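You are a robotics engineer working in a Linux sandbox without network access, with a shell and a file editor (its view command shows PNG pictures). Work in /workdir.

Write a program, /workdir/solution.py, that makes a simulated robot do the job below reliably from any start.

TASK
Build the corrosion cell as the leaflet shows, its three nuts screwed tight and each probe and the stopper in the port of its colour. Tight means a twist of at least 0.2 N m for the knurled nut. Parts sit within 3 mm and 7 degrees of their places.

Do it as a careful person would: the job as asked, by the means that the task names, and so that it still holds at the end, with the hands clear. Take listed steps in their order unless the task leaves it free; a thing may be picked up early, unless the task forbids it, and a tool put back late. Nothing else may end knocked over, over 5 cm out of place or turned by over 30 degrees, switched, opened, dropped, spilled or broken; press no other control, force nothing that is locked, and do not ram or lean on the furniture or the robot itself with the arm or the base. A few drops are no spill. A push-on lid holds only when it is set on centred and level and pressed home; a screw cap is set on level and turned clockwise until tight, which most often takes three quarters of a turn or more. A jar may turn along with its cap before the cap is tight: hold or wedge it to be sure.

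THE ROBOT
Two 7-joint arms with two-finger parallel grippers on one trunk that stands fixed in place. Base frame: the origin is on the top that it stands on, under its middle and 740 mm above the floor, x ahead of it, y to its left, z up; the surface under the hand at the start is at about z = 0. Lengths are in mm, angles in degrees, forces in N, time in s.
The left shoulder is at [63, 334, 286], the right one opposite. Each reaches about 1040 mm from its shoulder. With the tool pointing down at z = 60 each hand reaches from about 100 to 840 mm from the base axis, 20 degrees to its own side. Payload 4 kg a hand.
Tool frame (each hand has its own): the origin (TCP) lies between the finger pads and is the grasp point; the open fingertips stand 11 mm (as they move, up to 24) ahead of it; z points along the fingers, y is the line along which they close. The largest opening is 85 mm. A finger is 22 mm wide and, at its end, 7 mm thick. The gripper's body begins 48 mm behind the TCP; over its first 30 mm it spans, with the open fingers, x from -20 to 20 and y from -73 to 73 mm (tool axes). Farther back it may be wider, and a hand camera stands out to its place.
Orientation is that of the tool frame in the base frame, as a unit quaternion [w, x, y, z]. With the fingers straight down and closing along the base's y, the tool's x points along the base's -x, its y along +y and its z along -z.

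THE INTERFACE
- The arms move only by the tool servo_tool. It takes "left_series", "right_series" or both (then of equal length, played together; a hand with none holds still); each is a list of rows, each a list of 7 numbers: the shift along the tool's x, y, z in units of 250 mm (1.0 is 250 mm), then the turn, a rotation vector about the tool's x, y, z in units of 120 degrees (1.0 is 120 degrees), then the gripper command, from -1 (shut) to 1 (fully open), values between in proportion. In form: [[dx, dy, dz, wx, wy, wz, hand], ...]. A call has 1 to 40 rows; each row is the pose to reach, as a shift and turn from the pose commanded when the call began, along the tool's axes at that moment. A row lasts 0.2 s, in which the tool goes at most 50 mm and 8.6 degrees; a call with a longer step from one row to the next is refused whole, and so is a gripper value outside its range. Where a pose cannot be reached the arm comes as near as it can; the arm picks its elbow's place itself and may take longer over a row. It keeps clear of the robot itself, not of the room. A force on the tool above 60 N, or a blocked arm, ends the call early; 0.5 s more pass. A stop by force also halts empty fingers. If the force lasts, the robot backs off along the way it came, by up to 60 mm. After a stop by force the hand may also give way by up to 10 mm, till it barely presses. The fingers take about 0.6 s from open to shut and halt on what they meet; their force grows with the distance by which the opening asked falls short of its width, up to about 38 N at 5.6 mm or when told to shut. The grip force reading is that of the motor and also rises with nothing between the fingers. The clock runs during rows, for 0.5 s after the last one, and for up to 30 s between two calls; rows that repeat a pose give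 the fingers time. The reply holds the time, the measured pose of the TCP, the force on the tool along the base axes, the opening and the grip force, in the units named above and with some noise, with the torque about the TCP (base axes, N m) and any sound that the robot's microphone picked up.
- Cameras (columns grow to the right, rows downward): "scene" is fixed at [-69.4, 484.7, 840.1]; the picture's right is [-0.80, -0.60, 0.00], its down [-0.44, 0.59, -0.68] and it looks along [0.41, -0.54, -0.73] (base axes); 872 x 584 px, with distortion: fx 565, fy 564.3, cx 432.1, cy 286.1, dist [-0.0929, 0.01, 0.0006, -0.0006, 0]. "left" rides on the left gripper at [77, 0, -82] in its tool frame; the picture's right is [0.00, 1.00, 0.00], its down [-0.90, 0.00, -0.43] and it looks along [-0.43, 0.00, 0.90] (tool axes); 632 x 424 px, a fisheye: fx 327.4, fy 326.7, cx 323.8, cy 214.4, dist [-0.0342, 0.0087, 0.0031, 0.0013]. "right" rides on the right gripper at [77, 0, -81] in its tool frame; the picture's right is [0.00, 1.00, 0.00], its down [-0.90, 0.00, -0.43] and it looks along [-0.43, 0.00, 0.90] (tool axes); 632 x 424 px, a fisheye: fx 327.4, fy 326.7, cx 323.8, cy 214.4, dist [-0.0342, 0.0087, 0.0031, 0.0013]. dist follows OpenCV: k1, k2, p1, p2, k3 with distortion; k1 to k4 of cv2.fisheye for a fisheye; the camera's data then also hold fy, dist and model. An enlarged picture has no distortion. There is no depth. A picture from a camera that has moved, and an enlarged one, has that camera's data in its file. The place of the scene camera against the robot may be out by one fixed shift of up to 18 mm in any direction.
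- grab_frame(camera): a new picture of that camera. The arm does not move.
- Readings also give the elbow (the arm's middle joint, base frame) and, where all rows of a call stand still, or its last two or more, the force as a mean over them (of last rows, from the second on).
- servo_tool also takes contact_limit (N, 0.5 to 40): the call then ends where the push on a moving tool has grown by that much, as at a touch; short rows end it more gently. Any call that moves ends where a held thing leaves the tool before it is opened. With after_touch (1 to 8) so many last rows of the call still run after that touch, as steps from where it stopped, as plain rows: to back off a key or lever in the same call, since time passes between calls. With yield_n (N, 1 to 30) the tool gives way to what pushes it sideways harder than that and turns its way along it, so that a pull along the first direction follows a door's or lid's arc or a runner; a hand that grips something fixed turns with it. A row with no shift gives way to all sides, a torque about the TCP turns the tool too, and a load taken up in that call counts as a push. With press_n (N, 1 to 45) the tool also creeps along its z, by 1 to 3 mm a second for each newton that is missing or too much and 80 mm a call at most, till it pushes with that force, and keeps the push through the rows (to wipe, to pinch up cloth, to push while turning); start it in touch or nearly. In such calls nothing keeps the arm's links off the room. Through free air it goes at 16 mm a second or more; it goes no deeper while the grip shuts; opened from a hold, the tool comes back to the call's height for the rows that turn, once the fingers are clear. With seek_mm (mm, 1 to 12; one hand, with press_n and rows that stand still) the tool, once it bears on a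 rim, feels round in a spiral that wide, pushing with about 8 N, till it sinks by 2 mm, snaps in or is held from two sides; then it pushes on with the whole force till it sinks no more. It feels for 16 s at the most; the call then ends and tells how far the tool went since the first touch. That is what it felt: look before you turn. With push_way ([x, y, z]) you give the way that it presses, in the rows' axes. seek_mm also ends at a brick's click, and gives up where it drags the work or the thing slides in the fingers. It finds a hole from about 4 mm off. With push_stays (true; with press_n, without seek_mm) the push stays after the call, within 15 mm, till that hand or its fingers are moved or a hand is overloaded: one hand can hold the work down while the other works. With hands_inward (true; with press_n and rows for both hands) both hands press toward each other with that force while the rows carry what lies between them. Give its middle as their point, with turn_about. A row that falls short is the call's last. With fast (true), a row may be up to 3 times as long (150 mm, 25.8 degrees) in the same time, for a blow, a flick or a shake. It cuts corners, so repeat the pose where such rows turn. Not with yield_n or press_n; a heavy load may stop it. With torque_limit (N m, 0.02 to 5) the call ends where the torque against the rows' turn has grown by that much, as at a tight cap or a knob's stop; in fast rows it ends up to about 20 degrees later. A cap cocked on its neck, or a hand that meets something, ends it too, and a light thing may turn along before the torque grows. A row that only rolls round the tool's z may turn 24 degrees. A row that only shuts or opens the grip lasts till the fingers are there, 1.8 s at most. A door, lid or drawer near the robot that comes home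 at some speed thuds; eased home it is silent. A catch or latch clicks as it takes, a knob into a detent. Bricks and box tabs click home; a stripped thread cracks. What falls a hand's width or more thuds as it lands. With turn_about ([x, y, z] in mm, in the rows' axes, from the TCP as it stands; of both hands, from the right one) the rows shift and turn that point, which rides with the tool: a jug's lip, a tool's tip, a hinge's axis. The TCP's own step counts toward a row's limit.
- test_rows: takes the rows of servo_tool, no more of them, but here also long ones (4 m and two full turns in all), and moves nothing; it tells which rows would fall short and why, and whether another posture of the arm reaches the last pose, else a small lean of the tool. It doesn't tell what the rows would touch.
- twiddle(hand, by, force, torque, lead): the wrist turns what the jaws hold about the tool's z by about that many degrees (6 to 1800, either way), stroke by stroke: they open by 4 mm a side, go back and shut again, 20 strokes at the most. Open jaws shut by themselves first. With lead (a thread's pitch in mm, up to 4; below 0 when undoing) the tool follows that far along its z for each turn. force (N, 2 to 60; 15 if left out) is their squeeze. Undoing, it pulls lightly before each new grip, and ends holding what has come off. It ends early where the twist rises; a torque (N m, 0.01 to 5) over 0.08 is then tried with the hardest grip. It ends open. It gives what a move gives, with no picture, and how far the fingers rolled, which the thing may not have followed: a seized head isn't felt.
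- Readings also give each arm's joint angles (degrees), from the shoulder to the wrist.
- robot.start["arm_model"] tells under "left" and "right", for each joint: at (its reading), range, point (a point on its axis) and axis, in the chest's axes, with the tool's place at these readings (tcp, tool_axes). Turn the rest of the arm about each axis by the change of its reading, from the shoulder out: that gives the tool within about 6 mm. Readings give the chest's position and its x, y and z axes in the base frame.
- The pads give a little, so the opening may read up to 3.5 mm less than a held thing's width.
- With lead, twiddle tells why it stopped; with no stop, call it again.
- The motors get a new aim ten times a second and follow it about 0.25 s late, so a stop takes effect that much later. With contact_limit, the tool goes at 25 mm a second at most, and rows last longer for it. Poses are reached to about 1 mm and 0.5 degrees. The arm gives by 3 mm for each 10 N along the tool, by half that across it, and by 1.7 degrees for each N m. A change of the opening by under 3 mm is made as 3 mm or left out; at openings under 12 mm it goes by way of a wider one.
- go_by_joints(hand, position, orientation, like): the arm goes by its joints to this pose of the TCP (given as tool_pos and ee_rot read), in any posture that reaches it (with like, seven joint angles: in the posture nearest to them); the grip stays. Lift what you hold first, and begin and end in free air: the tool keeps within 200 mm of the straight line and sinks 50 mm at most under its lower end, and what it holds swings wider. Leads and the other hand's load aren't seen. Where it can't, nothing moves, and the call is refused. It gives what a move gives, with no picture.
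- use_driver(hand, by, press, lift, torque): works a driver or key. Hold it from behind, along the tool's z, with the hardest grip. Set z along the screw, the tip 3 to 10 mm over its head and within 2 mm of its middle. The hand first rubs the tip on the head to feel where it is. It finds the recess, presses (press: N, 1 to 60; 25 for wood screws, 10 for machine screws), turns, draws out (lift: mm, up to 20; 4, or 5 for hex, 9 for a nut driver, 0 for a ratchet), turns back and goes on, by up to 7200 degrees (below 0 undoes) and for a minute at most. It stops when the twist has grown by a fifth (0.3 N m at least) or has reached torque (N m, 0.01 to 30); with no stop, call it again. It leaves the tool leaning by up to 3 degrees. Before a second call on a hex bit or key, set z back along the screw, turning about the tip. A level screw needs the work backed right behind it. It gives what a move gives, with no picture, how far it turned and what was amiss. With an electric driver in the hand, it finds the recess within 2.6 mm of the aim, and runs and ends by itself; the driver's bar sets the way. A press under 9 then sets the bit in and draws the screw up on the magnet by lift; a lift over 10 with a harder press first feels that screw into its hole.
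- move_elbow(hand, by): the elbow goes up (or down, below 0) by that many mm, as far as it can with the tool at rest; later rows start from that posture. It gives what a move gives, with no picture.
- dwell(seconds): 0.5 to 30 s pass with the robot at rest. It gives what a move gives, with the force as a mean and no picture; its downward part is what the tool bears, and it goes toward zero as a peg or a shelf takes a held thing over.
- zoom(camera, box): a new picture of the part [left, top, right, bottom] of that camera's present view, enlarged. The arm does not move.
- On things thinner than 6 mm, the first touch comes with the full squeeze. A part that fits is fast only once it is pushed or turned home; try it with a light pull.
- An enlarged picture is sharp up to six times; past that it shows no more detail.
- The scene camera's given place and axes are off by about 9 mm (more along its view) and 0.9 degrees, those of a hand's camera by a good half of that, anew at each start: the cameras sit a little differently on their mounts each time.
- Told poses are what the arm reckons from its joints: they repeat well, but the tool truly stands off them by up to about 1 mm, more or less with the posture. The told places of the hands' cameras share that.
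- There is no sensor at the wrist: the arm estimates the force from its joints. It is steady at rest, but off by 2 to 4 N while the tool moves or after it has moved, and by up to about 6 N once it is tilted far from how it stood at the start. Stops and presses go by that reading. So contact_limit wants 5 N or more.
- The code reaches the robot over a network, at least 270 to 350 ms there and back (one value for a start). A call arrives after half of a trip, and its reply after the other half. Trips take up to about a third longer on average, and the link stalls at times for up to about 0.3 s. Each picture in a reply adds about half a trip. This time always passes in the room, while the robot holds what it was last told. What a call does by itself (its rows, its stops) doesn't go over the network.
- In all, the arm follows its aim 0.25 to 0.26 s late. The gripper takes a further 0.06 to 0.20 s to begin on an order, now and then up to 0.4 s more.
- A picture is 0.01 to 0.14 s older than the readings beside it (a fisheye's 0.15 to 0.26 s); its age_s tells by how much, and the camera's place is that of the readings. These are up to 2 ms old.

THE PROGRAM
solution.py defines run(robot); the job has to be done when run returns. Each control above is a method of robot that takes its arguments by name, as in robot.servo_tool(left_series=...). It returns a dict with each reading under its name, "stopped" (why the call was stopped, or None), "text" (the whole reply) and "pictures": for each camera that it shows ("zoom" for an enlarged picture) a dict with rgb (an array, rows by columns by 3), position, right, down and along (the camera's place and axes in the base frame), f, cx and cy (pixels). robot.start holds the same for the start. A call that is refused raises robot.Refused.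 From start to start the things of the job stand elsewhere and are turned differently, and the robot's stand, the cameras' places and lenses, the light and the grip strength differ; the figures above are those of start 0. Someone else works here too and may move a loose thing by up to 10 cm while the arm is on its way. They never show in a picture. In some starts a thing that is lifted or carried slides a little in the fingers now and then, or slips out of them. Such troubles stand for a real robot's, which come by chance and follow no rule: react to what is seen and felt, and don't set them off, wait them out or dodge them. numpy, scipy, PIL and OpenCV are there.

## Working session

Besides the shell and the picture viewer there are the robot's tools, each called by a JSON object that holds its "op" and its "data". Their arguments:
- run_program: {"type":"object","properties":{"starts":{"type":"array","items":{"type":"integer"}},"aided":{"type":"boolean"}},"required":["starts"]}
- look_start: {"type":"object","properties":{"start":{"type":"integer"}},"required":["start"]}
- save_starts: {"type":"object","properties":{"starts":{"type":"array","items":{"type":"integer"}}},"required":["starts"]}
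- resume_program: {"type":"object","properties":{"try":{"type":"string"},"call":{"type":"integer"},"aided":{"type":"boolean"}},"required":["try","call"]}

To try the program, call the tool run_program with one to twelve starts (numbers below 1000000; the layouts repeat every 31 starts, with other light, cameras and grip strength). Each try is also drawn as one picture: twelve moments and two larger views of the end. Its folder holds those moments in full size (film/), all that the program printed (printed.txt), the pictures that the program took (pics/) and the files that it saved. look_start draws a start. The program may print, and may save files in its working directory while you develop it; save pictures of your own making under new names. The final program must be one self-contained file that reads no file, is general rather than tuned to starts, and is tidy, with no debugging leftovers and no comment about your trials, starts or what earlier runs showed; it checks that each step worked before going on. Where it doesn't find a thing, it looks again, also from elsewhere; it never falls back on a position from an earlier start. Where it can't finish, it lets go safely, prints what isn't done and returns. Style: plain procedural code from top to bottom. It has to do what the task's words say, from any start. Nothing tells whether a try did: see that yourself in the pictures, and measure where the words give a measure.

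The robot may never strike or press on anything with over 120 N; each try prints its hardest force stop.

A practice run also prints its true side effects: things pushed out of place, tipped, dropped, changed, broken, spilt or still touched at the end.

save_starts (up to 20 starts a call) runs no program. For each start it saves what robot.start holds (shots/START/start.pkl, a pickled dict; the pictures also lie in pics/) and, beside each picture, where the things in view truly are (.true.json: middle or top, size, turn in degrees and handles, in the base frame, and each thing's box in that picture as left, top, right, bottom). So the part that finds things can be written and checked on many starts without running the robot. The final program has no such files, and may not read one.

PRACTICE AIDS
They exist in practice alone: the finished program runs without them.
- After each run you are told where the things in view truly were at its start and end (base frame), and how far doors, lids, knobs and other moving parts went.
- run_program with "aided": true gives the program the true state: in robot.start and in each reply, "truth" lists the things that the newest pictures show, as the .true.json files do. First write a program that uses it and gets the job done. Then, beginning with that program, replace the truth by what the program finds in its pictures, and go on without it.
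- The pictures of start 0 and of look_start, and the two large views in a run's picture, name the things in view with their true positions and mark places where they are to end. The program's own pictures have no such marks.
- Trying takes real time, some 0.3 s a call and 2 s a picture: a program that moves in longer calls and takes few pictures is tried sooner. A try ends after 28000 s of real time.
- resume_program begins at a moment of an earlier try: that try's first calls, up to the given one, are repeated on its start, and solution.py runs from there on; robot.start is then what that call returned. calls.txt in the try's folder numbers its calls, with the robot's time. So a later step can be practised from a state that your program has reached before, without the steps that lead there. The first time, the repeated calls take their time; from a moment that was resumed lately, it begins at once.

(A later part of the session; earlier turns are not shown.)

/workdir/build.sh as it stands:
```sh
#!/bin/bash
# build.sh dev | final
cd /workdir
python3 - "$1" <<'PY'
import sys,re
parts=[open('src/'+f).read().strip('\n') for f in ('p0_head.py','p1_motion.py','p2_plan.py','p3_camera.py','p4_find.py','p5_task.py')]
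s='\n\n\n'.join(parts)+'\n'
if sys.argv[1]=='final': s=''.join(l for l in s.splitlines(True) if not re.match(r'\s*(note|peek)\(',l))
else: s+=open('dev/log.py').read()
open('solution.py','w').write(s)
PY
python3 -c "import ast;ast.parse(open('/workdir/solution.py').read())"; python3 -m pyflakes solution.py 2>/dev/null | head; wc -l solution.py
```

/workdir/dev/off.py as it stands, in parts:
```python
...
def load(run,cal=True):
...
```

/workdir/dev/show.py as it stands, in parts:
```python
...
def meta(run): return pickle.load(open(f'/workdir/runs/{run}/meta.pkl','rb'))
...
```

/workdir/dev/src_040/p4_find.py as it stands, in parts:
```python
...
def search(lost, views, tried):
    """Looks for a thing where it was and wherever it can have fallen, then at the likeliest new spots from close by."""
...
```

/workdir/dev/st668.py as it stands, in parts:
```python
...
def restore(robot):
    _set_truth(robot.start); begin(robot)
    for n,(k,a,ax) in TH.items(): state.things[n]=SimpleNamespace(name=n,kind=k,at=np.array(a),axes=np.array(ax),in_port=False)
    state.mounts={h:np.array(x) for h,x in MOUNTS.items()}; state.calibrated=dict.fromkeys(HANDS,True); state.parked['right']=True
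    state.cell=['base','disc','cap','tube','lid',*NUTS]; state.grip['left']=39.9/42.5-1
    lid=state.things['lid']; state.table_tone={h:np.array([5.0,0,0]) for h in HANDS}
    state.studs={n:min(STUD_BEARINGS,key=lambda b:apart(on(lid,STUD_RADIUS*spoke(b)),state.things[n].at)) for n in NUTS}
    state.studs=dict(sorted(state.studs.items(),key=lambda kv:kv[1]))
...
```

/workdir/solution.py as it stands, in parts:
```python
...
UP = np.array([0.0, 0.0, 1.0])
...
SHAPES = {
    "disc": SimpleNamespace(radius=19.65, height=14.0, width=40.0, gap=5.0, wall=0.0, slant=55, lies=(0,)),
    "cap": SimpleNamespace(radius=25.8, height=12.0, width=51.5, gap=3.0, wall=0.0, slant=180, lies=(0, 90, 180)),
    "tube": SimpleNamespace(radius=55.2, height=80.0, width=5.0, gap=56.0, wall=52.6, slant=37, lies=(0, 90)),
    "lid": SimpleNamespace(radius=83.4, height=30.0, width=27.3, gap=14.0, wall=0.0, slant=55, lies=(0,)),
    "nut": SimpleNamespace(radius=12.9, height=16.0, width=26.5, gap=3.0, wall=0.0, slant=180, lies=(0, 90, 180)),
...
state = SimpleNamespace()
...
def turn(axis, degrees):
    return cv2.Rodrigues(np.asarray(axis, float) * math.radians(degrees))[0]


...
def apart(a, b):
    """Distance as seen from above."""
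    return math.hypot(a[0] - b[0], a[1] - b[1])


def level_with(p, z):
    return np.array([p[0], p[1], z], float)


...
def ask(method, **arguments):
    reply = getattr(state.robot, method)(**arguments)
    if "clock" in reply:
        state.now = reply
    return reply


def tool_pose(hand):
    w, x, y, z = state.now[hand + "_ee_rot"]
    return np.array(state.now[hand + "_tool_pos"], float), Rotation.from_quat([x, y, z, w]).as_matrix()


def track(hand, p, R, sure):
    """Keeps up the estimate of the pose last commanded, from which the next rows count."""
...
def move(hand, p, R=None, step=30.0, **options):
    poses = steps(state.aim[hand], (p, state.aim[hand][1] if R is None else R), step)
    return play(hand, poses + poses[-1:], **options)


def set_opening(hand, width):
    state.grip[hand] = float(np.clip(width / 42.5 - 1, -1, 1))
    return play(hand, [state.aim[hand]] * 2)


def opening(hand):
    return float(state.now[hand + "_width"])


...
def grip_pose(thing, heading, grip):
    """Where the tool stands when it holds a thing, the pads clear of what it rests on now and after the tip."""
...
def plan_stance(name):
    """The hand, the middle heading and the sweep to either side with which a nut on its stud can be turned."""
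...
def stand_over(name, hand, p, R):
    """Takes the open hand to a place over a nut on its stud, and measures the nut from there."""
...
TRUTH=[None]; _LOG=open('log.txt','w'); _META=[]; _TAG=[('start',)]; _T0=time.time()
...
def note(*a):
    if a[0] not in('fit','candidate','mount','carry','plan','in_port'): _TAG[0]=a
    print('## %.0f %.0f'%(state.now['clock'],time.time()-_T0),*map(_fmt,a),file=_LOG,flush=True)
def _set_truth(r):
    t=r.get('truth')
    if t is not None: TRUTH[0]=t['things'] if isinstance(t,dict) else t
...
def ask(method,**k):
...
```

```bash
cd /workdir; for s in "187 1411" "189 1548" "199 1480" "203 1661"; do set -- $s; echo == $1; grep -B5 -A16 "^## $2 .* rim" runs/040_start$1/log.txt | sed "s/'push_way': \[[^]]*\]//" | cut -c1-250; done
```

```text
== 187
## 1402 2590 fit first nut [350.69, 226.95, 104.75] [0.11, 0.09, 0.0] 30.39 0.00 0.86
   574 servo r [365.3, 217.7, 204.3] F [1.7, -1.2, 0.8] Tz -0.1 w 0.0 28.6 j [52, 45, -6, 59, -7, 72, -17]  
   575 servo r [366.0, 218.9, 152.4] F [2.2, -1.3, 1.0] Tz 0.01 w 0.0 28.5 j [52, 48, -7, 63, -7, 65, -16]  
   576 servo r [366.0, 218.6, 143.5] F [1.6, -3.1, 1.5] Tz -0.15 w 0.0 28.8 j [52, 49, -7, 64, -7, 64, -16] {'contact_limit': 8} ["stopped in row 8 (right hand): the force on the tool changed by as much as was asked; the commanded pose now lies on th
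   577 servo r [366.4, 218.7, 143.2] F [-2.7, -11.7, 25.7] Tz -0.11 w 0.0 28.6 j [52, 49, -7, 64, -7, 64, -16] {'press_n': 45.0, } 
## 1411 2601 rim first nut {hand=right way=-142.49 heading=37.51 cost=3.35} [0.45, 0.13, -1.26] -1.17
   578 servo r [366.3, 218.4, 143.1] F [-1.8, -14.6, 43.7] Tz -0.04 w 0.0 29.0 j [52, 48, -7, 65, -7, 62, -15] {'press_n': 45.0, } 
## 1412 2606 slid first nut 4.00 0.26 [10.32, 10.49, 43.7]
   579 servo r [366.2, 218.2, 143.1] F [2.7, -8.7, 44.1] Tz 0.05 w 0.0 26.3 j [52, 48, -7, 66, -8, 61, -15] {'press_n': 45.0, } 
## 1414 2611 slid first nut 8.00 0.46 [3.15, 8.55, 44.1]
   580 servo r [365.8, 218.2, 143.2] F [6.6, -3.7, 43.5] Tz 0.08 w 0.0 26.9 j [52, 47, -7, 67, -8, 60, -15] {'press_n': 45.0, } 
## 1416 2616 slid first nut 12.00 0.78 [-2.98, 6.95, 43.5]
   581 servo r [365.6, 217.9, 143.2] F [10.9, 0.2, 44.5] Tz 0.06 w 0.0 26.6 j [52, 47, -7, 68, -8, 59, -15] {'press_n': 45.0, } 
## 1418 2621 slid first nut 16.00 1.12 [-8.77, 6.48, 44.5]
   582 servo r [365.6, 216.6, 143.8] F [1.2, -3.2, 2.0] Tz -0.01 w 0.0 28.9 j [51, 46, -7, 70, -8, 58, -15] {'press_n': 45.0, } ['stops so far: 1', 'stopped in row 4 (right hand): the arm was blocked; the commanded pose is now the measured one']
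## 1420 2627 slid first nut 20.00 1.91 [1.0, 3.27, 2.0]
   583 servo r [365.6, 217.2, 202.8] F [2.2, -2.4, -1.2] Tz -0.18 w 0.0 28.3 j [52, 43, -7, 64, -7, 66, -17]  ['stops so far: 1']
## 1423 2630 pushed first nut 0.11
   584 servo r [365.6, 217.2, 203.7] F [2.1, -2.3, -0.9] Tz -0.07 w 40.0 0.0 j [52, 43, -7, 64, -7, 66, -17]  ['stops so far: 1']
   585 servo r [362.8, 213.3, 330.0] F [2.5, -0.8, -0.9] Tz -0.21 w 40.0 0.1 j [60, 49, -1, 27, 1, 104, -24]  ['stops so far: 1']
   586 go_by r [245.8, 179.5, 330.0] F [2.5, 0.2, 0.3] Tz -0.12 w 40.0 0.1 j [70, 33, 0, 57, 0, 90, -57]  ['stops so far: 1']
   587 servo r [246.0, 179.4, 204.7] F [0.7, 0.3, 0.4] Tz -0.18 w 40.0 0.1 j [74, 44, 1, 61, 5, 86, -61]  ['stops so far: 1']
== 189
## 1540 2615 fit first nut [293.3, -304.35, 104.97] [0.74, 0.08, 0.0] 80.30 0.00 0.64
   643 servo l [277.1, -296.7, 204.6] F [-0.6, 0.9, -0.3] Tz 0.08 w 0.0 32.4 j [74, 45, 1, 58, 5, 66, 62]  
   644 servo l [277.3, -297.3, 152.3] F [-0.6, 1.1, -0.7] Tz -0.08 w 0.0 32.9 j [74, 48, 1, 63, 6, 59, 61]  
   645 servo l [277.2, -297.8, 144.2] F [-0.7, 0.9, 1.2] Tz -0.14 w 0.0 33.1 j [74, 48, 1, 64, 6, 58, 61] {'contact_limit': 8} ["stopped in row 8 (left hand): the force on the tool changed by as much as was asked; the commanded pose now lies on the r
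   646 servo l [277.1, -297.7, 143.7] F [-4.1, 10.4, 23.5] Tz -0.05 w 0.0 33.0 j [74, 48, 1, 64, 6, 56, 60] {'press_n': 45.0, } 
## 1548 2624 rim first nut {hand=left way=43.26 heading=223.26 cost=6.46} [-0.18, -0.16, -0.97] -0.47
   647 servo l [277.3, -297.5, 143.4] F [-10.1, 16.4, 41.6] Tz 0.02 w 0.0 30.7 j [74, 48, 1, 66, 6, 55, 60] {'press_n': 45.0, } 
## 1550 2628 slid first nut 4.00 0.28 [3.88, 18.87, 41.6]
   648 servo l [277.4, -297.3, 143.4] F [-13.8, 13.3, 45.0] Tz 0.08 w 0.0 31.2 j [74, 48, 1, 66, 6, 54, 60] {'press_n': 45.0, } 
## 1551 2632 slid first nut 8.00 0.49 [-0.94, 19.14, 45.0]
   649 servo l [277.5, -297.2, 143.5] F [-16.9, 10.9, 44.7] Tz 0.09 w 0.0 30.6 j [73, 47, 0, 66, 6, 54, 61] {'press_n': 45.0, } 
## 1553 2636 slid first nut 12.00 0.63 [-4.84, 19.52, 44.7]
   650 servo l [277.5, -297.1, 143.5] F [-18.6, 7.8, 45.0] Tz 0.07 w 0.0 30.7 j [73, 47, 0, 67, 6, 54, 61] {'press_n': 45.0, } 
## 1554 2640 slid first nut 16.00 0.70 [-8.2, 18.43, 45.0]
   651 servo l [278.2, -295.8, 144.5] F [-1.9, 3.1, 2.6] Tz -0.02 w 0.0 32.8 j [73, 47, 0, 67, 6, 53, 61] {'press_n': 45.0, } ['stops so far: 1', 'stopped in row 3 (left hand): the arm was blocked; the commanded pose is now the measured one']
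## 1556 2645 slid first nut 20.00 2.10 [0.74, 3.56, 2.6]
   652 servo l [277.0, -296.6, 203.7] F [-1.5, 1.5, -1.5] Tz -0.05 w 0.0 33.2 j [72, 44, -1, 62, 6, 61, 62]  ['stops so far: 1']
## 1559 2648 pushed first nut 0.11
   653 servo r [328.6, -555.0, 419.9] F [2.0, -2.1, 1.0] Tz 0.21 w 40.0 0.1 j [-36, 5, 4, 80, 0, 95, 1]  ['stops so far: 1']
   654 servo l [264.3, -257.4, 330.1] F [-1.0, 0.7, 0.8] Tz -0.12 w 0.0 33.4 j [70, 49, -4, 26, 3, 105, 66]  ['stops so far: 1']
   655 go_by l [327.7, 554.8, 420.2] F [0.0, 0.2, -0.1] Tz -0.04 w 0.0 32.7 j [-37, 5, 4, 81, 0, 94, 1]  ['stops so far: 1']
   656 go_by r [293.2, -303.5, 329.7] F [2.2, -0.7, -0.3] Tz 0.2 w 40.0 0.1 j [5, -10, -1, 111, 0, 79, 4]  ['stops so far: 1']
== 199
## 1472 2478 fit first nut [381.34, -58.49, 104.9] [0.64, 0.29, 0.0] -100.50 0.00 0.78
   612 servo l [366.7, -65.3, 204.2] F [1.3, 1.1, 0.1] Tz -0.17 w 0.0 35.0 j [59, 27, 0, 92, 12, 56, 20]  
   613 servo l [366.4, -66.5, 152.4] F [0.0, 2.4, 1.3] Tz -0.06 w 0.0 34.5 j [59, 31, 1, 96, 14, 48, 18]  
   614 servo l [366.6, -66.9, 143.8] F [-0.1, 0.5, 1.2] Tz -0.11 w 0.0 34.4 j [59, 32, 1, 96, 14, 47, 18] {'contact_limit': 8} ["stopped in row 8 (left hand): the force on the tool changed by as much as was asked; the commanded pose now lies on the r
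   615 servo l [366.5, -66.9, 143.6] F [-5.9, 9.1, 32.5] Tz -0.11 w 0.0 34.4 j [60, 32, 1, 97, 14, 47, 17] {'press_n': 45.0, } 
## 1480 2486 rim first nut {hand=left way=94.52 heading=274.52 cost=1.71} [0.5, -0.18, -1.0] -0.72
   616 servo l [366.4, -66.7, 143.6] F [-8.1, 7.4, 45.3] Tz -0.01 w 0.0 34.5 j [60, 32, 1, 97, 14, 46, 17] {'press_n': 45.0, } 
## 1481 2491 slid first nut 4.00 0.21 [8.01, 7.49, 45.3]
   617 servo l [366.3, -66.5, 143.6] F [-7.3, 1.6, 44.8] Tz 0.06 w 0.0 34.0 j [60, 31, 1, 98, 14, 45, 17] {'press_n': 45.0, } 
## 1483 2495 slid first nut 8.00 0.41 [2.17, 7.15, 44.8]
   618 servo l [366.0, -66.4, 143.7] F [-5.6, -3.2, 45.1] Tz 0.07 w 0.0 34.6 j [59, 31, 1, 99, 14, 44, 17] {'press_n': 45.0, } 
## 1485 2499 slid first nut 12.00 0.54 [-2.75, 5.83, 45.1]
   619 servo l [365.9, -66.2, 143.7] F [-4.9, -8.8, 44.5] Tz 0.06 w 0.0 34.9 j [59, 31, 1, 99, 15, 43, 17] {'press_n': 45.0, } 
## 1486 2503 slid first nut 16.00 0.75 [-8.39, 5.58, 44.5]
   620 servo l [365.9, -65.9, 143.8] F [-4.3, -14.1, 44.0] Tz 0.03 w 0.0 34.3 j [59, 30, 1, 100, 15, 42, 17] {'press_n': 45.0, } 
## 1488 2507 slid first nut 20.00 1.04 [-13.72, 5.4, 44.0]
   621 servo l [365.8, -65.6, 144.0] F [-2.0, -19.6, 42.7] Tz 0.0 w 0.0 34.5 j [59, 30, 1, 101, 15, 41, 17] {'press_n': 45.0, } 
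## 1489 2514 slid first nut 24.00 1.35 [-19.38, 3.54, 42.7]
   622 servo l [365.9, -65.1, 144.5] F [-0.7, 2.1, 0.4] Tz -0.07 w 0.0 34.9 j [58, 30, 0, 102, 15, 40, 17] {'press_n': 45.0, } ['stops so far: 1', 'stopped in row 4 (left hand): the arm was blocked (hand on something outside); the commanded pose is n
## 1492 2519 slid first nut 28.00 1.84 [2.15, 0.53, 0.4]
   623 servo l [365.6, -65.0, 204.1] F [-0.5, 0.9, -0.8] Tz -0.16 w 0.0 34.7 j [57, 25, -1, 96, 14, 50, 20]  ['stops so far: 1']
## 1494 2522 pushed first nut 0.25
== 203
## 1652 2753 fit third nut [296.08, 163.69, 105.86] [-0.22, -0.31, 0.0] 88.98 0.00 0.79
   695 servo r [312.2, 172.1, 205.4] F [0.7, 1.3, -0.4] Tz -0.09 w 0.0 30.3 j [56, 45, -6, 59, -5, 84, 42]  
   696 servo r [310.2, 173.7, 153.9] F [0.6, 0.6, 0.2] Tz -0.05 w 0.0 30.7 j [56, 48, -6, 64, -5, 77, 42]  
   697 servo r [310.4, 173.6, 143.6] F [0.5, 1.0, 1.5] Tz 0.08 w 0.0 30.4 j [56, 48, -6, 64, -5, 75, 42] {'contact_limit': 8} ["stopped in row 9 (right hand): the force on the tool changed by as much as was asked; the commanded pose now lies on the r
   698 servo r [310.6, 174.0, 143.2] F [-2.4, -6.4, 29.6] Tz 0.11 w 0.0 31.4 j [56, 48, -6, 64, -5, 75, 42] {'press_n': 45.0, } 
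## 1661 2762 rim third nut {hand=right way=-79.20 heading=100.80 cost=2.12} [0.18, 0.44, -2.37] -1.25
   699 servo r [310.6, 173.8, 143.1] F [-4.4, -4.7, 42.9] Tz 0.12 w 0.0 30.6 j [55, 48, -6, 65, -5, 74, 43] {'press_n': 45.0, } 
## 1662 2767 slid third nut 4.00 0.20 [3.79, -5.2, 42.9]
   700 servo r [310.6, 173.6, 143.2] F [-5.2, -0.2, 44.1] Tz 0.11 w 0.0 30.8 j [55, 48, -6, 66, -5, 74, 43] {'press_n': 45.0, } 
## 1663 2771 slid third nut 8.00 0.39 [-0.78, -5.15, 44.1]
   701 servo r [310.6, 173.6, 143.2] F [-4.7, 6.7, 43.5] Tz 0.01 w 0.0 30.8 j [55, 47, -7, 67, -5, 72, 43] {'press_n': 45.0, } 
## 1665 2775 slid third nut 12.00 0.39 [-7.46, -3.36, 43.5]
   702 servo r [310.6, 173.4, 143.2] F [-5.1, 11.8, 44.1] Tz -0.09 w 0.0 31.5 j [55, 47, -7, 67, -5, 72, 44] {'press_n': 45.0, } 
## 1666 2779 slid third nut 16.00 0.59 [-12.55, -2.8, 44.1]
   703 servo r [311.1, 171.7, 143.2] F [-5.6, 16.4, 43.6] Tz -0.19 w 0.0 30.5 j [54, 46, -7, 68, -6, 71, 44] {'press_n': 45.0, } 
## 1668 2783 slid third nut 20.00 2.35 [-17.16, -2.43, 43.6]
   704 servo r [312.1, 168.2, 143.3] F [-4.8, 17.3, 43.1] Tz -0.18 w 0.0 30.6 j [54, 46, -7, 69, -6, 70, 44] {'press_n': 45.0, } 
## 1669 2787 slid third nut 24.00 5.98 [-17.89, -1.47, 43.1]
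   705 servo r [313.4, 164.3, 143.0] F [-4.4, 17.0, 43.7] Tz -0.24 w 0.0 30.9 j [53, 46, -7, 70, -6, 70, 45] {'press_n': 45.0, } 
## 1670 2791 slid third nut 28.00 10.05 [-17.52, -1.14, 43.7]
   706 servo r [313.5, 165.1, 142.7] F [-4.0, -11.4, 46.5] Tz -0.08 w 0.0 30.9 j [54, 47, -7, 66, -5, 74, 43] {'press_n': 45.0, } 
   707 servo r [312.5, 164.2, 174.3] F [0.6, 1.3, -0.5] Tz -0.25 w 0.0 30.2 j [55, 46, -7, 64, -4, 78, 42]  
```

```bash
cd /workdir; cat > dev/t_pushlog.py <<'E'
import sys,re,glob,numpy as np
for d in sorted(sum([glob.glob('runs/%s_*'%a) for a in sys.argv[1:]],[])):
    L=open(d+'/log.txt').read().split('\n')
    for i,l in enumerate(L):
        m=re.match(r'## \S+ \S+ rim (\w+) nut \{hand=(\w+) way=(\S+) ',l)
        if not m: continue
        p=np.array(eval(re.search(r'\[.*?\]',L[i-1])[0])); sh=np.array([60,330 if m[2]=='left' else -330,286]); o=p-sh; dist=np.linalg.norm(o+[0,0,309]); o[2]=0; o/=np.linalg.norm(o)
        w=np.radians(float(m[3])); dot=o[0]*np.cos(w)+o[1]*np.sin(w); rows=[]; bl=''
        for k in L[i+1:]:
            if 'pushed' in k: tw=k.split()[-1]; break
            if 'blocked' in k: bl='BLOCKED'
            q=re.search(r'slid \w+ nut (\S+) (\S+) (\[.*\])',k)
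            if q: rows.append((float(q[1]),float(q[2]),*eval(q[3])))
        print(d[-3:],m[1][:3],m[2][0],'d%3.0f dot%5.2f'%(dist,dot),tw,' '.join('%d'%round(-r[2]) for r in rows),'| side %d..%d slid %.1f'%(rows[0][3],rows[-1][3],rows[-1][1]),bl)
E
python3 dev/t_pushlog.py 040 | sort -k5 | sort -t't' -k1,1 -s | awk '{print}' ; python3 - <<'E'
import pickle,glob,numpy as np
for s in (188,201,203,194):
    m=pickle.load(open(f'/workdir/runs/040_start{s}/meta.pkl','rb'))
    for n in ('first nut','second nut','third nut'):
        at=m[-1]['things'][n][1]; seq=[]
        for v in m:
            if v['truth'] and n in v['things'] and np.linalg.norm(v['things'][n][1][:2]-at[:2])<6:
                c=[t for t in v['truth'] if t['name']=='knurled nut' and np.hypot(*(np.array(t['centre'][:2])-at[:2]))<6]
                if c and (not seq or seq[-1][1]!=c[0]['yaw']): seq.append((v['tag'][0][:2]+str(v['tag'][1])[:3],c[0]['yaw']))
        print(s,n,' '.join('%s:%d'%x for x in seq))
E
```

```text
187 thi l d420 dot-1.00 0.31 -4 2 6 12 18 24 | side 3..0 slid 1.6 
187 fir l d366 dot-0.32 0.29 5 12 19 23 | side -8..-6 slid 3.4 
187 fir r d650 dot-0.92 0.11 -10 -3 3 9 -1 | side 10..3 slid 1.9 BLOCKED
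187 fir r d650 dot-0.92 0.14 -9 -3 3 11 0 | side 9..2 slid 1.8 BLOCKED
187 sec r d568 dot 0.54 0.32 13 18 20 25 | side -14..-11 slid 3.1 
188 thi r d450 dot-0.52 0.29 -3 3 10 15 19 23 | side 14..16 slid 3.5 
188 fir l d402 dot-0.81 0.25 -3 1 7 12 17 19 19 | side 4..4 slid 7.7 
188 sec l d298 dot 0.97 0.23 14 16 18 18 | side 1..0 slid 9.6 
189 thi l d561 dot 0.96 0.30 23 | side 6..6 slid 0.2 
189 fir l d685 dot-0.41 0.05 -3 0 4 -1 | side 19..2 slid 1.5 BLOCKED
189 fir l d685 dot-0.41 0.10 -4 0 5 8 -2 | side 20..1 slid 0.8 BLOCKED
189 fir l d685 dot-0.41 0.11 -4 1 5 8 -1 | side 18..3 slid 2.1 BLOCKED
189 fir l d686 dot-0.41 0.11 -3 2 5 9 0 | side 19..2 slid 1.4 BLOCKED
189 sec r d370 dot-1.00 0.29 -1 3 10 16 22 | side -1..-6 slid 1.4 
191 thi r d440 dot 0.99 0.30 19 23 | side 4..4 slid 1.6 
191 fir r d573 dot-0.71 0.31 -1 3 9 14 21 24 | side -7..-4 slid 3.6 
191 sec r d539 dot-0.62 0.31 -4 -1 4 11 16 20 24 | side 10..7 slid 1.7 
192 thi r d492 dot-0.70 0.30 -4 2 6 12 18 23 | side 11..10 slid 1.6 
192 fir l d300 dot 0.99 0.30 16 22 24 | side 1..4 slid 3.2 
192 sec r d402 dot 1.00 0.31 17 24 | side 0..0 slid 0.9 
194 thi r d471 dot-0.77 0.33 -6 -1 5 10 16 20 25 | side 10..7 slid 2.8 
194 fir l d385 dot 0.97 0.34 19 26 | side 0..1 slid 0.6 
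194 sec r d359 dot 0.91 0.32 20 25 | side 6..6 slid 0.9 
199 thi l d411 dot 0.83 0.29 17 23 | side 7..8 slid 0.8 
199 fir l d528 dot-0.84 0.25 -8 -2 3 8 14 19 -2 | side 7..0 slid 1.8 BLOCKED
199 sec r d568 dot-0.99 0.28 -8 -1 5 13 18 22 | side -1..-1 slid 3.3 
200 thi l d460 dot 0.91 0.34 21 26 | side -3..-2 slid 0.4 
200 fir r d379 dot-0.69 0.32 -5 2 7 13 19 25 | side 8..13 slid 1.7 
200 sec r d295 dot 0.89 0.31 16 24 | side -2..0 slid 0.6 
201 thi l d382 dot-0.59 0.29 2 7 15 22 | side 8..14 slid 1.2 
201 fir l d316 dot 0.95 0.21 14 16 17 | side -2..-3 slid 6.7 
201 sec r d443 dot-0.69 0.31 -3 2 7 12 17 24 | side 9..13 slid 1.4 
203 thi r d587 dot-0.80 0.23 -4 1 7 13 17 18 18 | side -5..-1 slid 10.1 
203 fir l d449 dot-0.87 0.25 -1 7 12 18 19 19 | side -6..-4 slid 8.4 
203 sec r d449 dot 1.00 0.23 18 17 16 | side 1..2 slid 9.0 
205 thi l d357 dot 1.00 0.29 17 23 | side 1..2 slid 0.5 
205 fir r d399 dot-0.65 0.29 -1 5 11 18 22 | side 8..14 slid 0.9 
205 sec l d443 dot-0.53 0.33 -1 4 11 16 21 25 | side 11..13 slid 2.9 
188 first nut enfir:-31 affir:-29 tufir:104 tufir:-40 tusec:-39 tufir:-41
188 second nut ensec:159 tusec:-79 tusec:153 tusec:142 stfir:141
188 third nut enthi:41 afthi:40 tuthi:164 tuthi:0
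201 first nut enfir:55 tufir:173 tufir:15 tuthi:14
201 second nut ensec:-12 tusec:106 tusec:-30 taref:-31
201 third nut enthi:131 tuthi:-109 tuthi:118 tuthi:106 tusec:107
203 first nut enfir:23 tufir:135 tufir:-25 tuthi:-26 tufir:-34
203 second nut ensec:-160 afsec:-158 tusec:-40 tufir:-39 tuthi:-40 tusec:179 tusec:176 taref:175
203 third nut enthi:97 tothi:96 tuthi:-149 tuthi:77 tuthi:47
194 first nut enfir:107 affir:106 tufir:-135 tufir:95 tuthi:96 tufir:65
194 second nut ensec:121 afsec:120 tusec:-127 tusec:105 tuthi:107 tufir:108 tusec:98 taref:97
194 third nut enthi:113 afthi:112 tuthi:-127 tuthi:70 tuthi:69 tufir:70
```

```bash
cd /workdir; cat > dev/t_home.py <<'E'
import sys,re,glob,numpy as np
for d in sys.argv[1:]:
    L=open('runs/'+d+'/log.txt').read().split('\n'); cur=[]; y0=None
    for i,l in enumerate(L):
        m=re.match(r'## \S+ \S+ (stand|turned) (\w+) nut',l)
        if m:
            t=re.search(r'\], (-?[\d.]+), ',L[i+1]); y=float(t[1]) if t else np.nan
            if m[1]=='stand': y0=y; cur=[]
            elif cur: print(d[-3:],m[2][:3],'gain %3.0f'%((y0-y+30)%360-30),' '.join(cur))
        if re.match(r'## \S+ \S+ home',l):
            q=re.search(r'servo (\w) (\[.*?\]) F (\[.*?\]) Tz (\S+) w (\S+) (\S+)',L[i-1]); k=l.split()[4]
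            if k=='0' and 'home 0' not in L[i-2]: cur.append('| %s F%.0f'%(q[1],0))
            elif k=='0': cur[-1]='| %s z%.1f F%.0f g%.0f'%(q[1],eval(q[2])[2],eval(q[3])[2],float(q[6]))
            else: cur.append('%d'%(100*float(q[4])))
E
python3 dev/t_home.py 040_start188 040_start194 040_start201 040_start192 040_start200 040_start203 040_start205 040_start199 039_start668
```

```text
188 thi gain   0 | r z127.9 F43 g25 31 27 37 39 37 14 | r z127.7 F42 g26 26 32 41 30 32 26
188 sec gain  11 | r z127.9 F43 g25 32 31 28 26 35 15 | r z128.0 F42 g25 53 32 37 28 15 33
188 fir gain   2 | r z128.0 F44 g25 28 49 44 28 28 39 | r z127.8 F44 g25 28 41 38 46 23 32
194 thi gain   1 | r z127.7 F41 g27 62 56 64 51 48 51 | r z127.8 F40 g27 35 64 30 48 25 55
194 fir gain  31 | r z127.8 F40 g27 71 50 57 46 43 50 | r z127.4 F42 g27 50 65 56 40 46 41
194 sec gain  10 | l z127.4 F41 g27 30 37 36 47 51 55 | l z127.6 F42 g27 32 38 45 42 17 31
201 fir gain   0 | l z127.6 F41 g28 31 9 30 2 13 47 | l z127.8 F42 g27 28 40 36 23 37 8
201 thi gain  12 | l z127.8 F41 g28 36 42 0 2 35 27 | l z127.8 F42 g28 30 55 0 19 41 15
201 sec gain   0 | r z128.0 F41 g28 54 39 39 34 34 40 | r z127.9 F40 g28 47 48 28 53 47 41
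192 sec gain   3 | l z127.6 F34 g35 31 44 40 46 32 56 | l z127.4 F33 g35 28 28 27 31 39 31
192 thi gain   5 | l z127.7 F32 g35 38 27 49 42 43 42 | l z127.6 F34 g35 50 43 57 65 30 20
192 fir gain   1 | r z127.9 F33 g35 47 32 28 57 52 54 | r z127.9 F35 g35 63 81 38 75 63 47
200 thi gain   7 | l z127.6 F32 g34 40 46 63 59 22 34 | l z127.7 F33 g35 56 46 63 60 43 57
200 sec gain  11 | l z127.5 F34 g35 50 69 69 20 24 37 | l z127.7 F35 g35 71 46 49 60 50 62
200 fir gain   1 | l z127.6 F33 g35 28 38 73 74 30 32 | l z127.6 F32 g35 51 90 47 43 40 55
203 fir gain   8 | r z127.9 F28 g41 8 37 30 14 32 6 | r z127.6 F26 g41 32 16 37 14 13 28
203 thi gain  30 | l z128.0 F27 g41 41 40 41 54 45 22 | l z128.1 F29 g41 63 33 43 36 14 49
203 sec gain   3 | r z127.8 F29 g41 38 20 44 11 9 23 | r z127.7 F27 g41 36 17 44 23 27 28
205 thi gain   4 | r z127.4 F30 g36 37 33 67 24 22 66 | r z127.5 F33 g36 38 49 35 56 38 59
205 sec gain  17 | r z127.6 F33 g35 28 53 52 62 26 62 | r z127.6 F30 g36 35 60 39 76 64 56
205 fir gain  24 | l z127.5 F33 g36 -20 23 51 11 34 32 | l z127.4 F32 g36 45 10 42 42 28 26
199 thi gain   8 | l z131.5 F24 g42 37 32 55 65 3 48 | l z129.4 F20 g43 21 37 8 40 24 37
199 fir gain  29 | l z132.2 F25 g42 9 18 44 34 21 32 | l z129.8 F22 g43 28 37 22 51 28 43
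199 sec gain  22 | r z129.4 F24 g42 10 14 14 19 32 31 | r z128.4 F22 g43 26 25 40 51 30 9
668 fir gain   1 | r z128.3 F45 g21 26 21 33 28 23 19 | r z128.1 F46 g20 3 1 31 19 22 34
668 sec gain  15 | r z128.7 F44 g21 21 24 23 32 14 25 | r z128.5 F44 g21 16 22 18 23 39 33
668 thi gain  13 | r z128.4 F45 g20 23 26 12 28 18 31 | r z128.3 F46 g21 12 35 14 27 39 24
```

```bash
cd /workdir; python3 dev/t_yaw.py 018 019 021 025
```

```text
19.8 L13 l   15:211 189   0   0     S 400 | r -112:247 127   1   1     S 376 | r  143:244 127   1   1     S 373
20.8 L17 l   24:236 160   0   0   0 S 396 | l   79:205 160   3   1     S 369 | r -152:226 144   1   2     S 373
21.8 L 6 l -117:234 167   0   0     S 401 | l -100:198 167   9   0     S 374 | r  142:227 142   1   1     S 371
21.8 L13 l  106:239 158   0   0   1 S 398 | l  -91:244 120   8   1   0 S 373 | r  136:236 131   1   0   1 S 369
21.8 L18 r  -21:235 163   0   1     S 399 | r -104:244 125   8   1     S 378 | l  -50:217 156   3   1     S 377
22.8 L11 r  -63:242 154   0   0   0 S 396 | r  -28:180 187   4   2     S 373 | r -111:239 131   0   1     S 371
22.9 L 1 l   51:213 179   0   0     S 392 | r -156:239 129   3   1     S 372 | l   39:241 127   5   0     S 373
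23.8 L17 l   24:239 162   0   0     S 401 | l   79:245 124   3   1     S 373 | r -151:239 137   1   1   1 S 379
24.8 L 3 r -160:243 162   0   0     S 405 | l -168:240 127   6   1     S 374 | r -173:238 136   1   0     S 375
24.8 L18 r  -22:234 164   0   0   1 S 399 | r -113:232 136   6   0     S 374 | l  -61:242 133   1   0     S 376
25.8 L17 r   23:237 167   0   0     S 404 | l   79:251 119   4   0     S 374 | r -143:241 137   1   1     S 380
26.8 L10 l -108:237 163   0   0     S 400 | l -118:240 129   5   2     S 376 | r  -70:196 176   1   1     S 374
26.8 L 5 l   92:191 208   0   0     S 399 | l   97:242 128   3   0     S 373 | r  -46:248 129   1   0     S 378
26.8 L15 l   55:219 183   0   0   0 S 402 | r  131:184 188   2   0     S 374 | r  -10:229 145   1   1   2 S 379
26.8 L19 r  -46:241 173   0   0     S 414 | r  110:230 142   2   0     S 374 | l   33:245 128   0   1     S 374
27.8 L12 l   -9:182 225   0   0     S 407 | r  105:243 131   4   0   2 S 382 | l  136:184 193   2   1     S 380
28.8 L 5 l   92:239 163   0   0     S 402 | l  -33:249 121   5   0     S 375 | r   97:233 145   1   0     S 379
28.8 L 7 r  -60:252 155   0   0     S 407 | l  -37:243 131   5   1   1 S 381 | r   73:244 134   1   1     S 380
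28.9 L 8 r  113:238 163   0   1     S 402 | r  106:243 130   4   0     S 377 | r  100:245 131   1   0     S 377
31.8 L 8 l  112:244 159   0   0     S 403 | r  116:243 131   5   1   1 S 382 | r -180:235 144   1   0     S 380
31.8 L13 l  106:242 162   0   1   0 S 405 | l  -91:247 127   4   1     S 379 | r  151:253 125   1   0     S 379
32.8 L14 l  142:241 165   0   0     S 406 | l   -2:190 185   4   0     S 379 | l   16:246 131   1   1   1 S 380
33.8 L11 l  -63:188 218   0   0     S 406 | r   -3:191 182   4   1     S 378 | r  -65:242 135   1   1     S 379
33.8 L16 r  109:238 165   0   0     S 403 | l  177:194 179   4   0     S 377 | l  -50:249 128   0   1     S 378
33.8 L19 r   -6:245 166   1   0     S 412 | r  169:219 159   3   1     S 382 | l   33:248 136   2   1     S 387
35.8 L17 r   23:213 196   0   0     S 409 | l   79:247 136   4   0     S 387 | r -159:247 138   1   0     S 386
36.8 L 5 l   92:223 183   1   0     S 407 | l  -31:248 131   5   0     S 384 | r   87:249 135   1   1     S 386
36.8 L10 r -118:250 157   0   0     S 407 | l -119:243 130   8   1   2 S 385 | r  -79:237 144   1   0   1 S 386
37.8 L 3 r  145:239 173   0   0     S 412 | l -167:241 139   3   1     S 384 | r   62:218 164   1   1     S 384
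37.8 L 9 r  -26:235 172   0   0     S 407 | r -116:249 129   3   0     S 381 | l  152:246 134   1   0     S 381
37.8 L14 l  154:255 153   0   0     S 408 | l  -12:253 125   4   0     S 382 | l   37:251 132   2   1     S 386
37.8 L16 r  109:238 178   0   0     S 416 | l -171:186 191   5   1     S 383 | l  -50:196 185   2   0     S 383
38.9 L 8 r  113:232 176   1   1     S 410 | r  106:244 136   4   0     S 384 | l -170:245 138   1   1     S 385
39.8 L 0 r  -34:246 167   0   0     S 413 | r  106:240 144   3   0     S 387 | r -155:238 149   1   1     S 389
40.7 L 2 r   40:243 173   1   0     S 417 | r  169:192 191   5   0     S 388 | r  -69:238 149   1   1     S 389
41.7 L 6 r -152:243 172   0   1     S 416 | r -120:243 141   4   0     S 388 | r -113:238 152   1   1     S 392
42.8 L 4 l   -7:197 213   1   0     S 411 | r -146:244 133   5   0   2 S 386 | r  179:236 146   1   0     S 383
42.8 L 4 r   -7:186 227   0   0     S 413 | l -146:244 136   5   0     S 385 | r -172:247 139   1   1     S 388
43.8 L 9 r  -27:254 160   1   0     S 415 | r  136:222 163   2   0     S 387 | r  162:244 143   1   0     S 388
43.8 L15 l   95:241 171   1   0     S 413 | r   61:235 147   6   0     S 388 | r  -12:243 143   1   0     S 387
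```

```bash
cd /workdir; awk '/^## 1[3-5][0-9][0-9] /{p=1} p' runs/040_start188/log.txt | grep -n "stand\|turned\|truth" | head -40 | cut -c1-150; echo; grep -n "home 0" runs/040_start188/log.txt | head -20
```

```text
1:## 1322 1772 turned first nut
2:   truth 108 [([179.0, -20.0, 112.0], -40.0, 0, [104.0, 120.0])]
10:## 1334 1780 stand third nut
11:   truth 109 [([272.0, 44.0, 112.0], 0.0, 0, [104.0, 120.0])]
61:## 1393 2049 turned third nut
62:   truth 110 [([272.0, 44.0, 112.0], 0.0, 0, [104.0, 120.0])]
70:## 1403 2055 stand second nut
71:   truth 111 [([180.0, 110.0, 112.0], 153.0, 0, [104.0, 120.0])]
121:## 1463 2343 turned second nut
122:   truth 112 [([180.0, 110.0, 112.0], 142.0, 0, [104.0, 120.0])]
130:## 1473 2349 stand first nut
131:   truth 113 [([179.0, -20.0, 112.0], -39.0, 0, [104.0, 120.0])]
181:## 1533 2608 turned first nut
182:   truth 114 [([179.0, -20.0, 112.0], -41.0, 0, [104.0, 120.0])]
190:## 1542 2614 stand third nut
191:   truth 115 [([272.0, 45.0, 112.0], 0.0, 0, [104.0, 120.0])]
220:## 1581 2666 stand second nut
221:   truth 116 [([180.0, 110.0, 112.0], 142.0, 0, [104.0, 120.0])]
245:## 1609 2701 stand first nut
246:   truth 117 [([179.0, -20.0, 112.0], -41.0, 0, [104.0, 120.0])]
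279:   truth 118 [([317.0, -186.0, 72.0], 152.0, 0, [14.0, 129.0])]
284:   truth 119 [([317.0, -186.0, 72.0], 152.0, 0, [14.0, 129.0])]
292:   truth 120 [([316.0, -186.0, 182.0], 153.0, 0, [124.0, 239.0])]
300:   truth 121 [([202.0, 44.0, 231.0], -157.0, 0, [174.0, 289.0])]
306:   truth 122 [([204.0, 46.0, 191.0], -157.0, 0, [134.0, 249.0])]
316:   truth 123 [([204.0, 45.0, 95.0], -156.0, 0, [38.0, 153.0])]
327:   truth 124 [([247.0, -206.0, 84.0], 152.0, 0, [38.0, 129.0])]
332:   truth 125 [([247.0, -206.0, 84.0], 152.0, 0, [38.0, 129.0])]
340:   truth 126 [([248.0, -206.0, 193.0], 152.0, 0, [147.0, 238.0])]
348:   truth 127 [([215.0, 10.0, 199.0], 132.0, 0, [154.0, 245.0])]
354:   truth 128 [([215.0, 10.0, 160.0], 132.0, 0, [115.0, 206.0])]
364:   truth 129 [([215.0, 10.0, 87.0], 133.0, 0, [42.0, 133.0])]
374:   truth 130 [([340.0, -142.0, 84.0], 152.0, 0, [38.0, 129.0])]
379:   truth 131 [([340.0, -142.0, 84.0], 152.0, 0, [38.0, 129.0])]
387:   truth 132 [([340.0, -141.0, 193.0], 152.0, 0, [148.0, 239.0])]
396:   truth 133 [([215.0, 78.0, 200.0], 93.0, 0, [154.0, 245.0])]
402:   truth 134 [([214.0, 79.0, 160.0], 93.0, 0, [114.0, 206.0])]
412:   truth 135 [([214.0, 79.0, 87.0], 93.0, 0, [42.0, 133.0])]
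423:   truth 136 [([294.0, -118.0, 105.0], 152.0, 0, [84.0, 126.0])]
428:   truth 137 [([294.0, -118.0, 105.0], 152.0, 0, [84.0, 126.0])]

795:## 1350 1805 home 0 [1.19, 0.22, 4.2] [0.0, 0.0, 0.0] [-4.9, -5.7, 27.3]
797:## 1352 1819 home 0 [1.18, 0.22, 4.2] [-0.2, -1.2, 0.0] [-6.5, -7.3, 42.9]
816:## 1372 1930 home 0 [0.89, -0.03, 4.13] [-0.17, 0.2, 0.0] [-3.5, -8.5, 29.2]
818:## 1374 1941 home 0 [0.88, 0.07, 4.14] [-0.13, -0.7, 0.0] [-3.9, -9.5, 41.9]
855:## 1419 2079 home 0 [1.35, 0.16, 6.46] [-0.1, -0.4, 0.0] [-2.5, -8.4, 24.0]
857:## 1421 2092 home 0 [1.25, 0.14, 6.46] [0.0, -1.8, 0.0] [-3.3, -11.5, 42.9]
876:## 1442 2213 home 0 [1.61, 0.2, 6.36] [-0.5, -0.07, 0.0] [0.5, -6.4, 23.6]
878:## 1443 2226 home 0 [1.63, 0.1, 6.36] [-0.4, -1.73, 0.0] [0.5, -6.3, 41.6]
915:## 1490 2374 home 0 [0.75, 0.58, 5.05] [-0.35, 0.05, 0.0] [-6.0, -5.5, 32.1]
917:## 1492 2386 home 0 [0.75, 0.58, 5.05] [-0.8, -0.8, 0.0] [-5.2, -7.3, 44.2]
936:## 1512 2492 home 0 [1.0, 0.09, 5.35] [-0.32, -0.12, 0.0] [-1.3, -5.8, 31.5]
938:## 1514 2504 home 0 [1.0, 0.09, 5.35] [-0.23, -1.13, 0.0] [-1.7, -6.1, 44.1]
```

```bash
cd /workdir
cat > dev/exp_screen.py <<'E'
def yaw_now(n):
    at=state.things[n].at; r=state.robot.grab_frame(camera='scene'); _set_truth(r)
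    c=[t for t in TRUTH[0] if t['name']=='knurled nut' and apart(t['centre'],at)<10]
    return c[0]['yaw'] if c else None
def regrip(hand,p,R,back=30):
    set_opening(hand,SHAPES['nut'].width+13)
    move(hand,p+2*UP,R@turn(UP,-back),step=4); move(hand,p,step=4); set_opening(hand,0)
def rolls(hand,n,deg,shift=(0,0,0),**o):
    p,R=state.aim[hand]
    rows=[[*(np.array(shift)/250),0,0,(k+1)*deg/120,-1] for k in range(n)]; rows+=rows[-1:]
    r=ask('servo_tool',**{hand+'_series':rows},**o); track(hand,p+R@shift,R@turn(UP,n*deg),sure=not r['stopped'] and not o.get('press_n')); return r
def run(robot):
    restore(robot)
    try:
        for n in list(state.studs)[1:2]:
            st=plan_stance(n); hand=st.hand; nut=state.things[n]
            stand_over(n,hand,*grip_pose(nut,st.heading,st)); p,R=grip_pose(nut,st.heading,st); move(hand,p,R,contact_limit=12)
            print(n,hand,yaw_now(n))
            def rep(tag): print(tag,yaw_now(n),'Tz',state.now[hand+'_torque'][2],'F',state.now[hand+'_wrist_force'],'g',state.now[hand+'_grasp_force'],opening(hand))
            regrip(hand,p,R); rolls(hand,3,20); rep('plain')
            regrip(hand,p,R)
            for k in range(6): rolls(hand,2,5)
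            rep('stairs')
            regrip(hand,p,R); rolls(hand,30,2); rep('slow')
            regrip(hand,p,R,60); rolls(hand,2,60,fast=True) if 0 else None
            try: rolls(hand,2,60,fast=True)
            except robot.Refused as e: print(e); rolls(hand,5,25,fast=True)
            rep('fast')
            regrip(hand,p,R); r=ask('twiddle',hand=hand,by=90,force=60,torque=0.5,lead=1.0); print([l for l in r['text'].split('\n') if not l.startswith(('left','right','chest','truth'))][:5]); state.aim[hand]=tool_pose(hand); state.grip[hand]=0; rep('twiddle')
            for s in ((0,0,3),(0,0,-3),(0,6,0),(6,0,0)):
                regrip(hand,p,R); rolls(hand,1,0,s); rolls(hand,12,5); rep('shift %s'%(s,))
            regrip(hand,p,R)
            for k in range(6): rolls(hand,2,5,press_n=8)
            rep('press 8')
    except Exception:
        traceback.print_exc(file=_LOG); _LOG.flush(); print('CRASH')
    note('end')
E
./build.sh dev; cat dev/st668.py dev/exp_screen.py >> solution.py
```

```text
1956 solution.py
```

{"op": "resume_program", "data": {"try": "025_start668", "call": 632, "aided": true}}

```text
start 668: the program ran to its end; ended at 1725 s after 84 calls; force stops 0; side effects: ec lid is still touched; ec nut1 is still touched; picture: runs/041_start668/film.png
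truly, at the start (base frame, mm): cell base middle [308.0, 95.0, 61.0], turned -99.0 degrees; polished sample disc middle [227.0, 461.0, 7.0], turned -123.0 degrees; masking cap middle [353.0, 458.0, 6.0], turned -111.0 degrees; cell tube middle [225.0, 312.0, 40.0], turned 12.0 degrees; cell lid middle [504.0, 349.0, 15.0], turned 10.0 degrees; graphite electrode middle [328.0, -91.0, 84.0], turned -162.0 degrees; graphite electrode middle [310.0, -202.0, 84.0], turned -162.0 degrees; gas tube middle [294.0, -155.0, 82.0], turned -162.0 degrees; temperature probe middle [359.0, -186.0, 88.0], turned -162.0 degrees; port stopper middle [279.0, -107.0, 105.0], turned -162.0 degrees; reference electrode middle [344.0, -139.0, 72.0], turned -162.0 degrees; knurled nut middle [125.0, 42.0, 8.0], turned -130.0 degrees; knurled nut middle [342.0, -342.0, 8.0], turned 9.0 degrees; knurled nut middle [157.0, -88.0, 8.0], turned 13.0 degrees; electrode holder middle [319.0, -147.0, 50.0], turned -72.0 degrees; leaflet middle [587.0, -74.0, 133.0], turned -84.0 degrees
truly, at the end (base frame, mm): cell base middle [308.0, 95.0, 61.0], turned -99.0 degrees; polished sample disc middle [307.0, 95.0, 21.0], turned 126.0 degrees; masking cap middle [307.0, 96.0, 25.0], turned 168.0 degrees; cell tube middle [308.0, 96.0, 54.0], turned 22.0 degrees; cell lid middle [316.0, 94.0, 109.0], turned -99.0 degrees; graphite electrode middle [328.0, -91.0, 84.0], turned -162.0 degrees; graphite electrode middle [310.0, -202.0, 84.0], turned -162.0 degrees; gas tube middle [294.0, -155.0, 82.0], turned -162.0 degrees; temperature probe middle [359.0, -186.0, 88.0], turned -162.0 degrees; port stopper middle [279.0, -107.0, 105.0], turned -162.0 degrees; reference electrode middle [344.0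, -139.0, 72.0], turned -162.0 degrees; knurled nut middle [274.0, 35.0, 112.0], turned -164.0 degrees; knurled nut middle [294.0, 163.0, 112.0], turned 57.0 degrees; knurled nut middle [376.0, 85.0, 112.0], turned -13.0 degrees; electrode holder middle [319.0, -147.0, 50.0], turned -72.0 degrees; leaflet middle [587.0, -74.0, 133.0], turned -84.0 degrees
second nut right 70.0
plain 70.0 Tz -0.18 F [-1.4, -3.4, -1.1] g 20.9 26.9
stairs 69.0 Tz -0.1 F [0.8, -1.5, -1.1] g 20.3 26.9
slow 69.0 Tz -0.08 F [1.4, -0.8, 0.4] g 20.8 26.9
row 1 steps farther than a row can; nothing moved
fast 69.0 Tz 0.02 F [-1.3, -5.3, 2.4] g 20.8 26.9
['clock: 1659.7', 'fingers rolled: 90.0', 'strokes: 2']
twiddle 68.0 Tz -0.18 F [-0.2, -0.1, 1.6] g 0.1 40.7
shift (0, 0, 3) 68.0 Tz -0.06 F [-1.2, 1.5, 1.5] g 20.5 26.9
shift (0, 0, -3) 68.0 Tz -0.16 F [1.2, -2.3, 1.7] g 20.7 26.9
shift (0, 6, 0) 68.0 Tz -0.09 F [-4.8, 2.4, 1.8] g 21.0 26.9
shift (6, 0, 0) 68.0 Tz -0.06 F [4.6, -5.6, -0.1] g 20.8 26.9
press 8 57.0 Tz 0.07 F [0.7, 0.5, 9.0] g 20.9 26.9
```

```bash
cd /workdir; tail -12 runs/041_start668/log.txt | cut -c1-200; python3 - <<'E'
s=open('/workdir/dev/exp_screen.py').read()
s=s[:s.index('def run(')]
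s+='''def run(robot):
    restore(robot)
    try:
        for n in list(state.studs)[1:3]:
            st=plan_stance(n); hand=st.hand; nut=state.things[n]
            stand_over(n,hand,*grip_pose(nut,st.heading,st)); p,R=grip_pose(nut,st.heading,st); move(hand,p,R,contact_limit=12)
            print(n,hand,yaw_now(n),p)
            def rep(tag): print(tag,yaw_now(n),'z',state.now[hand+'_tool_pos'][2],'Tz',state.now[hand+'_torque'][2],'F',state.now[hand+'_wrist_force'],'g',state.now[hand+'_grasp_force'],opening(hand))
            def at(z): return level_with(p,z)
            def pr(k,**o):
                for _ in range(k): rolls(hand,2,5,**o)
            if n==list(state.studs)[1]:
                for z in (137,129.5,127.5,125.5):
                    regrip(hand,at(z),R); pr(6); rep('z %s'%z)
                regrip(hand,at(133),R); pr(4,press_n=1); rep('press 1')
                regrip(hand,at(133),R); pr(4,press_n=8); rep('press 8')
            else:
                regrip(hand,at(130),R); pr(4,press_n=4,push_way=[0,0,-1]); rep('pull 4')
                regrip(hand,at(135),R); pr(2,press_n=4); rep('press 4'); pr(2,press_n=4); rep('press 4'); pr(2,press_n=4); rep('press 4')
                regrip(hand,at(133),R); pr(2,press_n=8); rep('press 8'); pr(2,press_n=8); rep('press 8'); pr(2,press_n=8); rep('press 8')
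            set_opening(hand,40); move(hand,p+60*UP,step=10)
    except Exception:
        traceback.print_exc(file=_LOG); _LOG.flush(); print('CRASH')
    note('end')
'''
open('/workdir/dev/exp_screen.py','w').write(s)
E
./build.sh dev; cat dev/st668.py dev/exp_screen.py >> solution.py
```

```text
   62 servo r [300.2, 166.3, 133.7] F [4.6, -5.6, -0.1] Tz -0.06 w 26.9 20.8 j [86, 46, 40, 80, -30, 65, -12]  
   63 servo r [300.2, 166.2, 133.7] F [-0.9, 0.1, -0.3] Tz -0.21 w 39.7 0.0 j [86, 46, 40, 80, -30, 65, -12]  
   64 servo r [290.6, 167.6, 135.1] F [-0.9, 0.2, 0.2] Tz -0.22 w 39.7 0.1 j [78, 42, 24, 80, -18, 62, 39]  
   65 servo r [295.0, 163.4, 133.2] F [-1.1, 1.3, 0.8] Tz -0.11 w 39.7 0.0 j [77, 42, 24, 80, -18, 61, 40]  
   66 servo r [295.2, 163.4, 133.0] F [-0.5, 1.0, 1.2] Tz -0.17 w 26.5 20.6 j [78, 42, 24, 80, -18, 61, 40]  
   67 servo r [295.5, 164.6, 132.1] F [-0.1, 0.4, 6.8] Tz -0.04 w 26.9 20.2 j [78, 42, 25, 81, -20, 61, 31] {'press_n': 8} 
   68 servo r [295.8, 164.7, 130.7] F [-0.9, 1.7, 7.3] Tz 0.02 w 26.5 20.7 j [80, 43, 28, 81, -22, 61, 22] {'press_n': 8} 
   69 servo r [295.8, 164.6, 129.8] F [-1.9, 0.5, 4.9] Tz 0.01 w 26.9 20.2 j [81, 43, 30, 81, -23, 61, 14] {'press_n': 8} 
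   70 servo r [296.7, 164.5, 128.8] F [0.4, 0.5, 7.7] Tz 0.05 w 26.9 21.0 j [82, 44, 32, 81, -25, 62, 5] {'press_n': 8} 
   71 servo r [297.6, 164.9, 128.7] F [2.9, -1.3, 9.9] Tz -0.11 w 26.5 20.4 j [83, 44, 34, 81, -26, 62, -4] {'press_n': 8} 
   72 servo r [297.9, 164.5, 128.7] F [0.7, 0.5, 9.0] Tz 0.07 w 26.9 20.9 j [84, 45, 36, 81, -28, 63, -12] {'press_n': 8} 
## 1724 267 end
1956 solution.py
```

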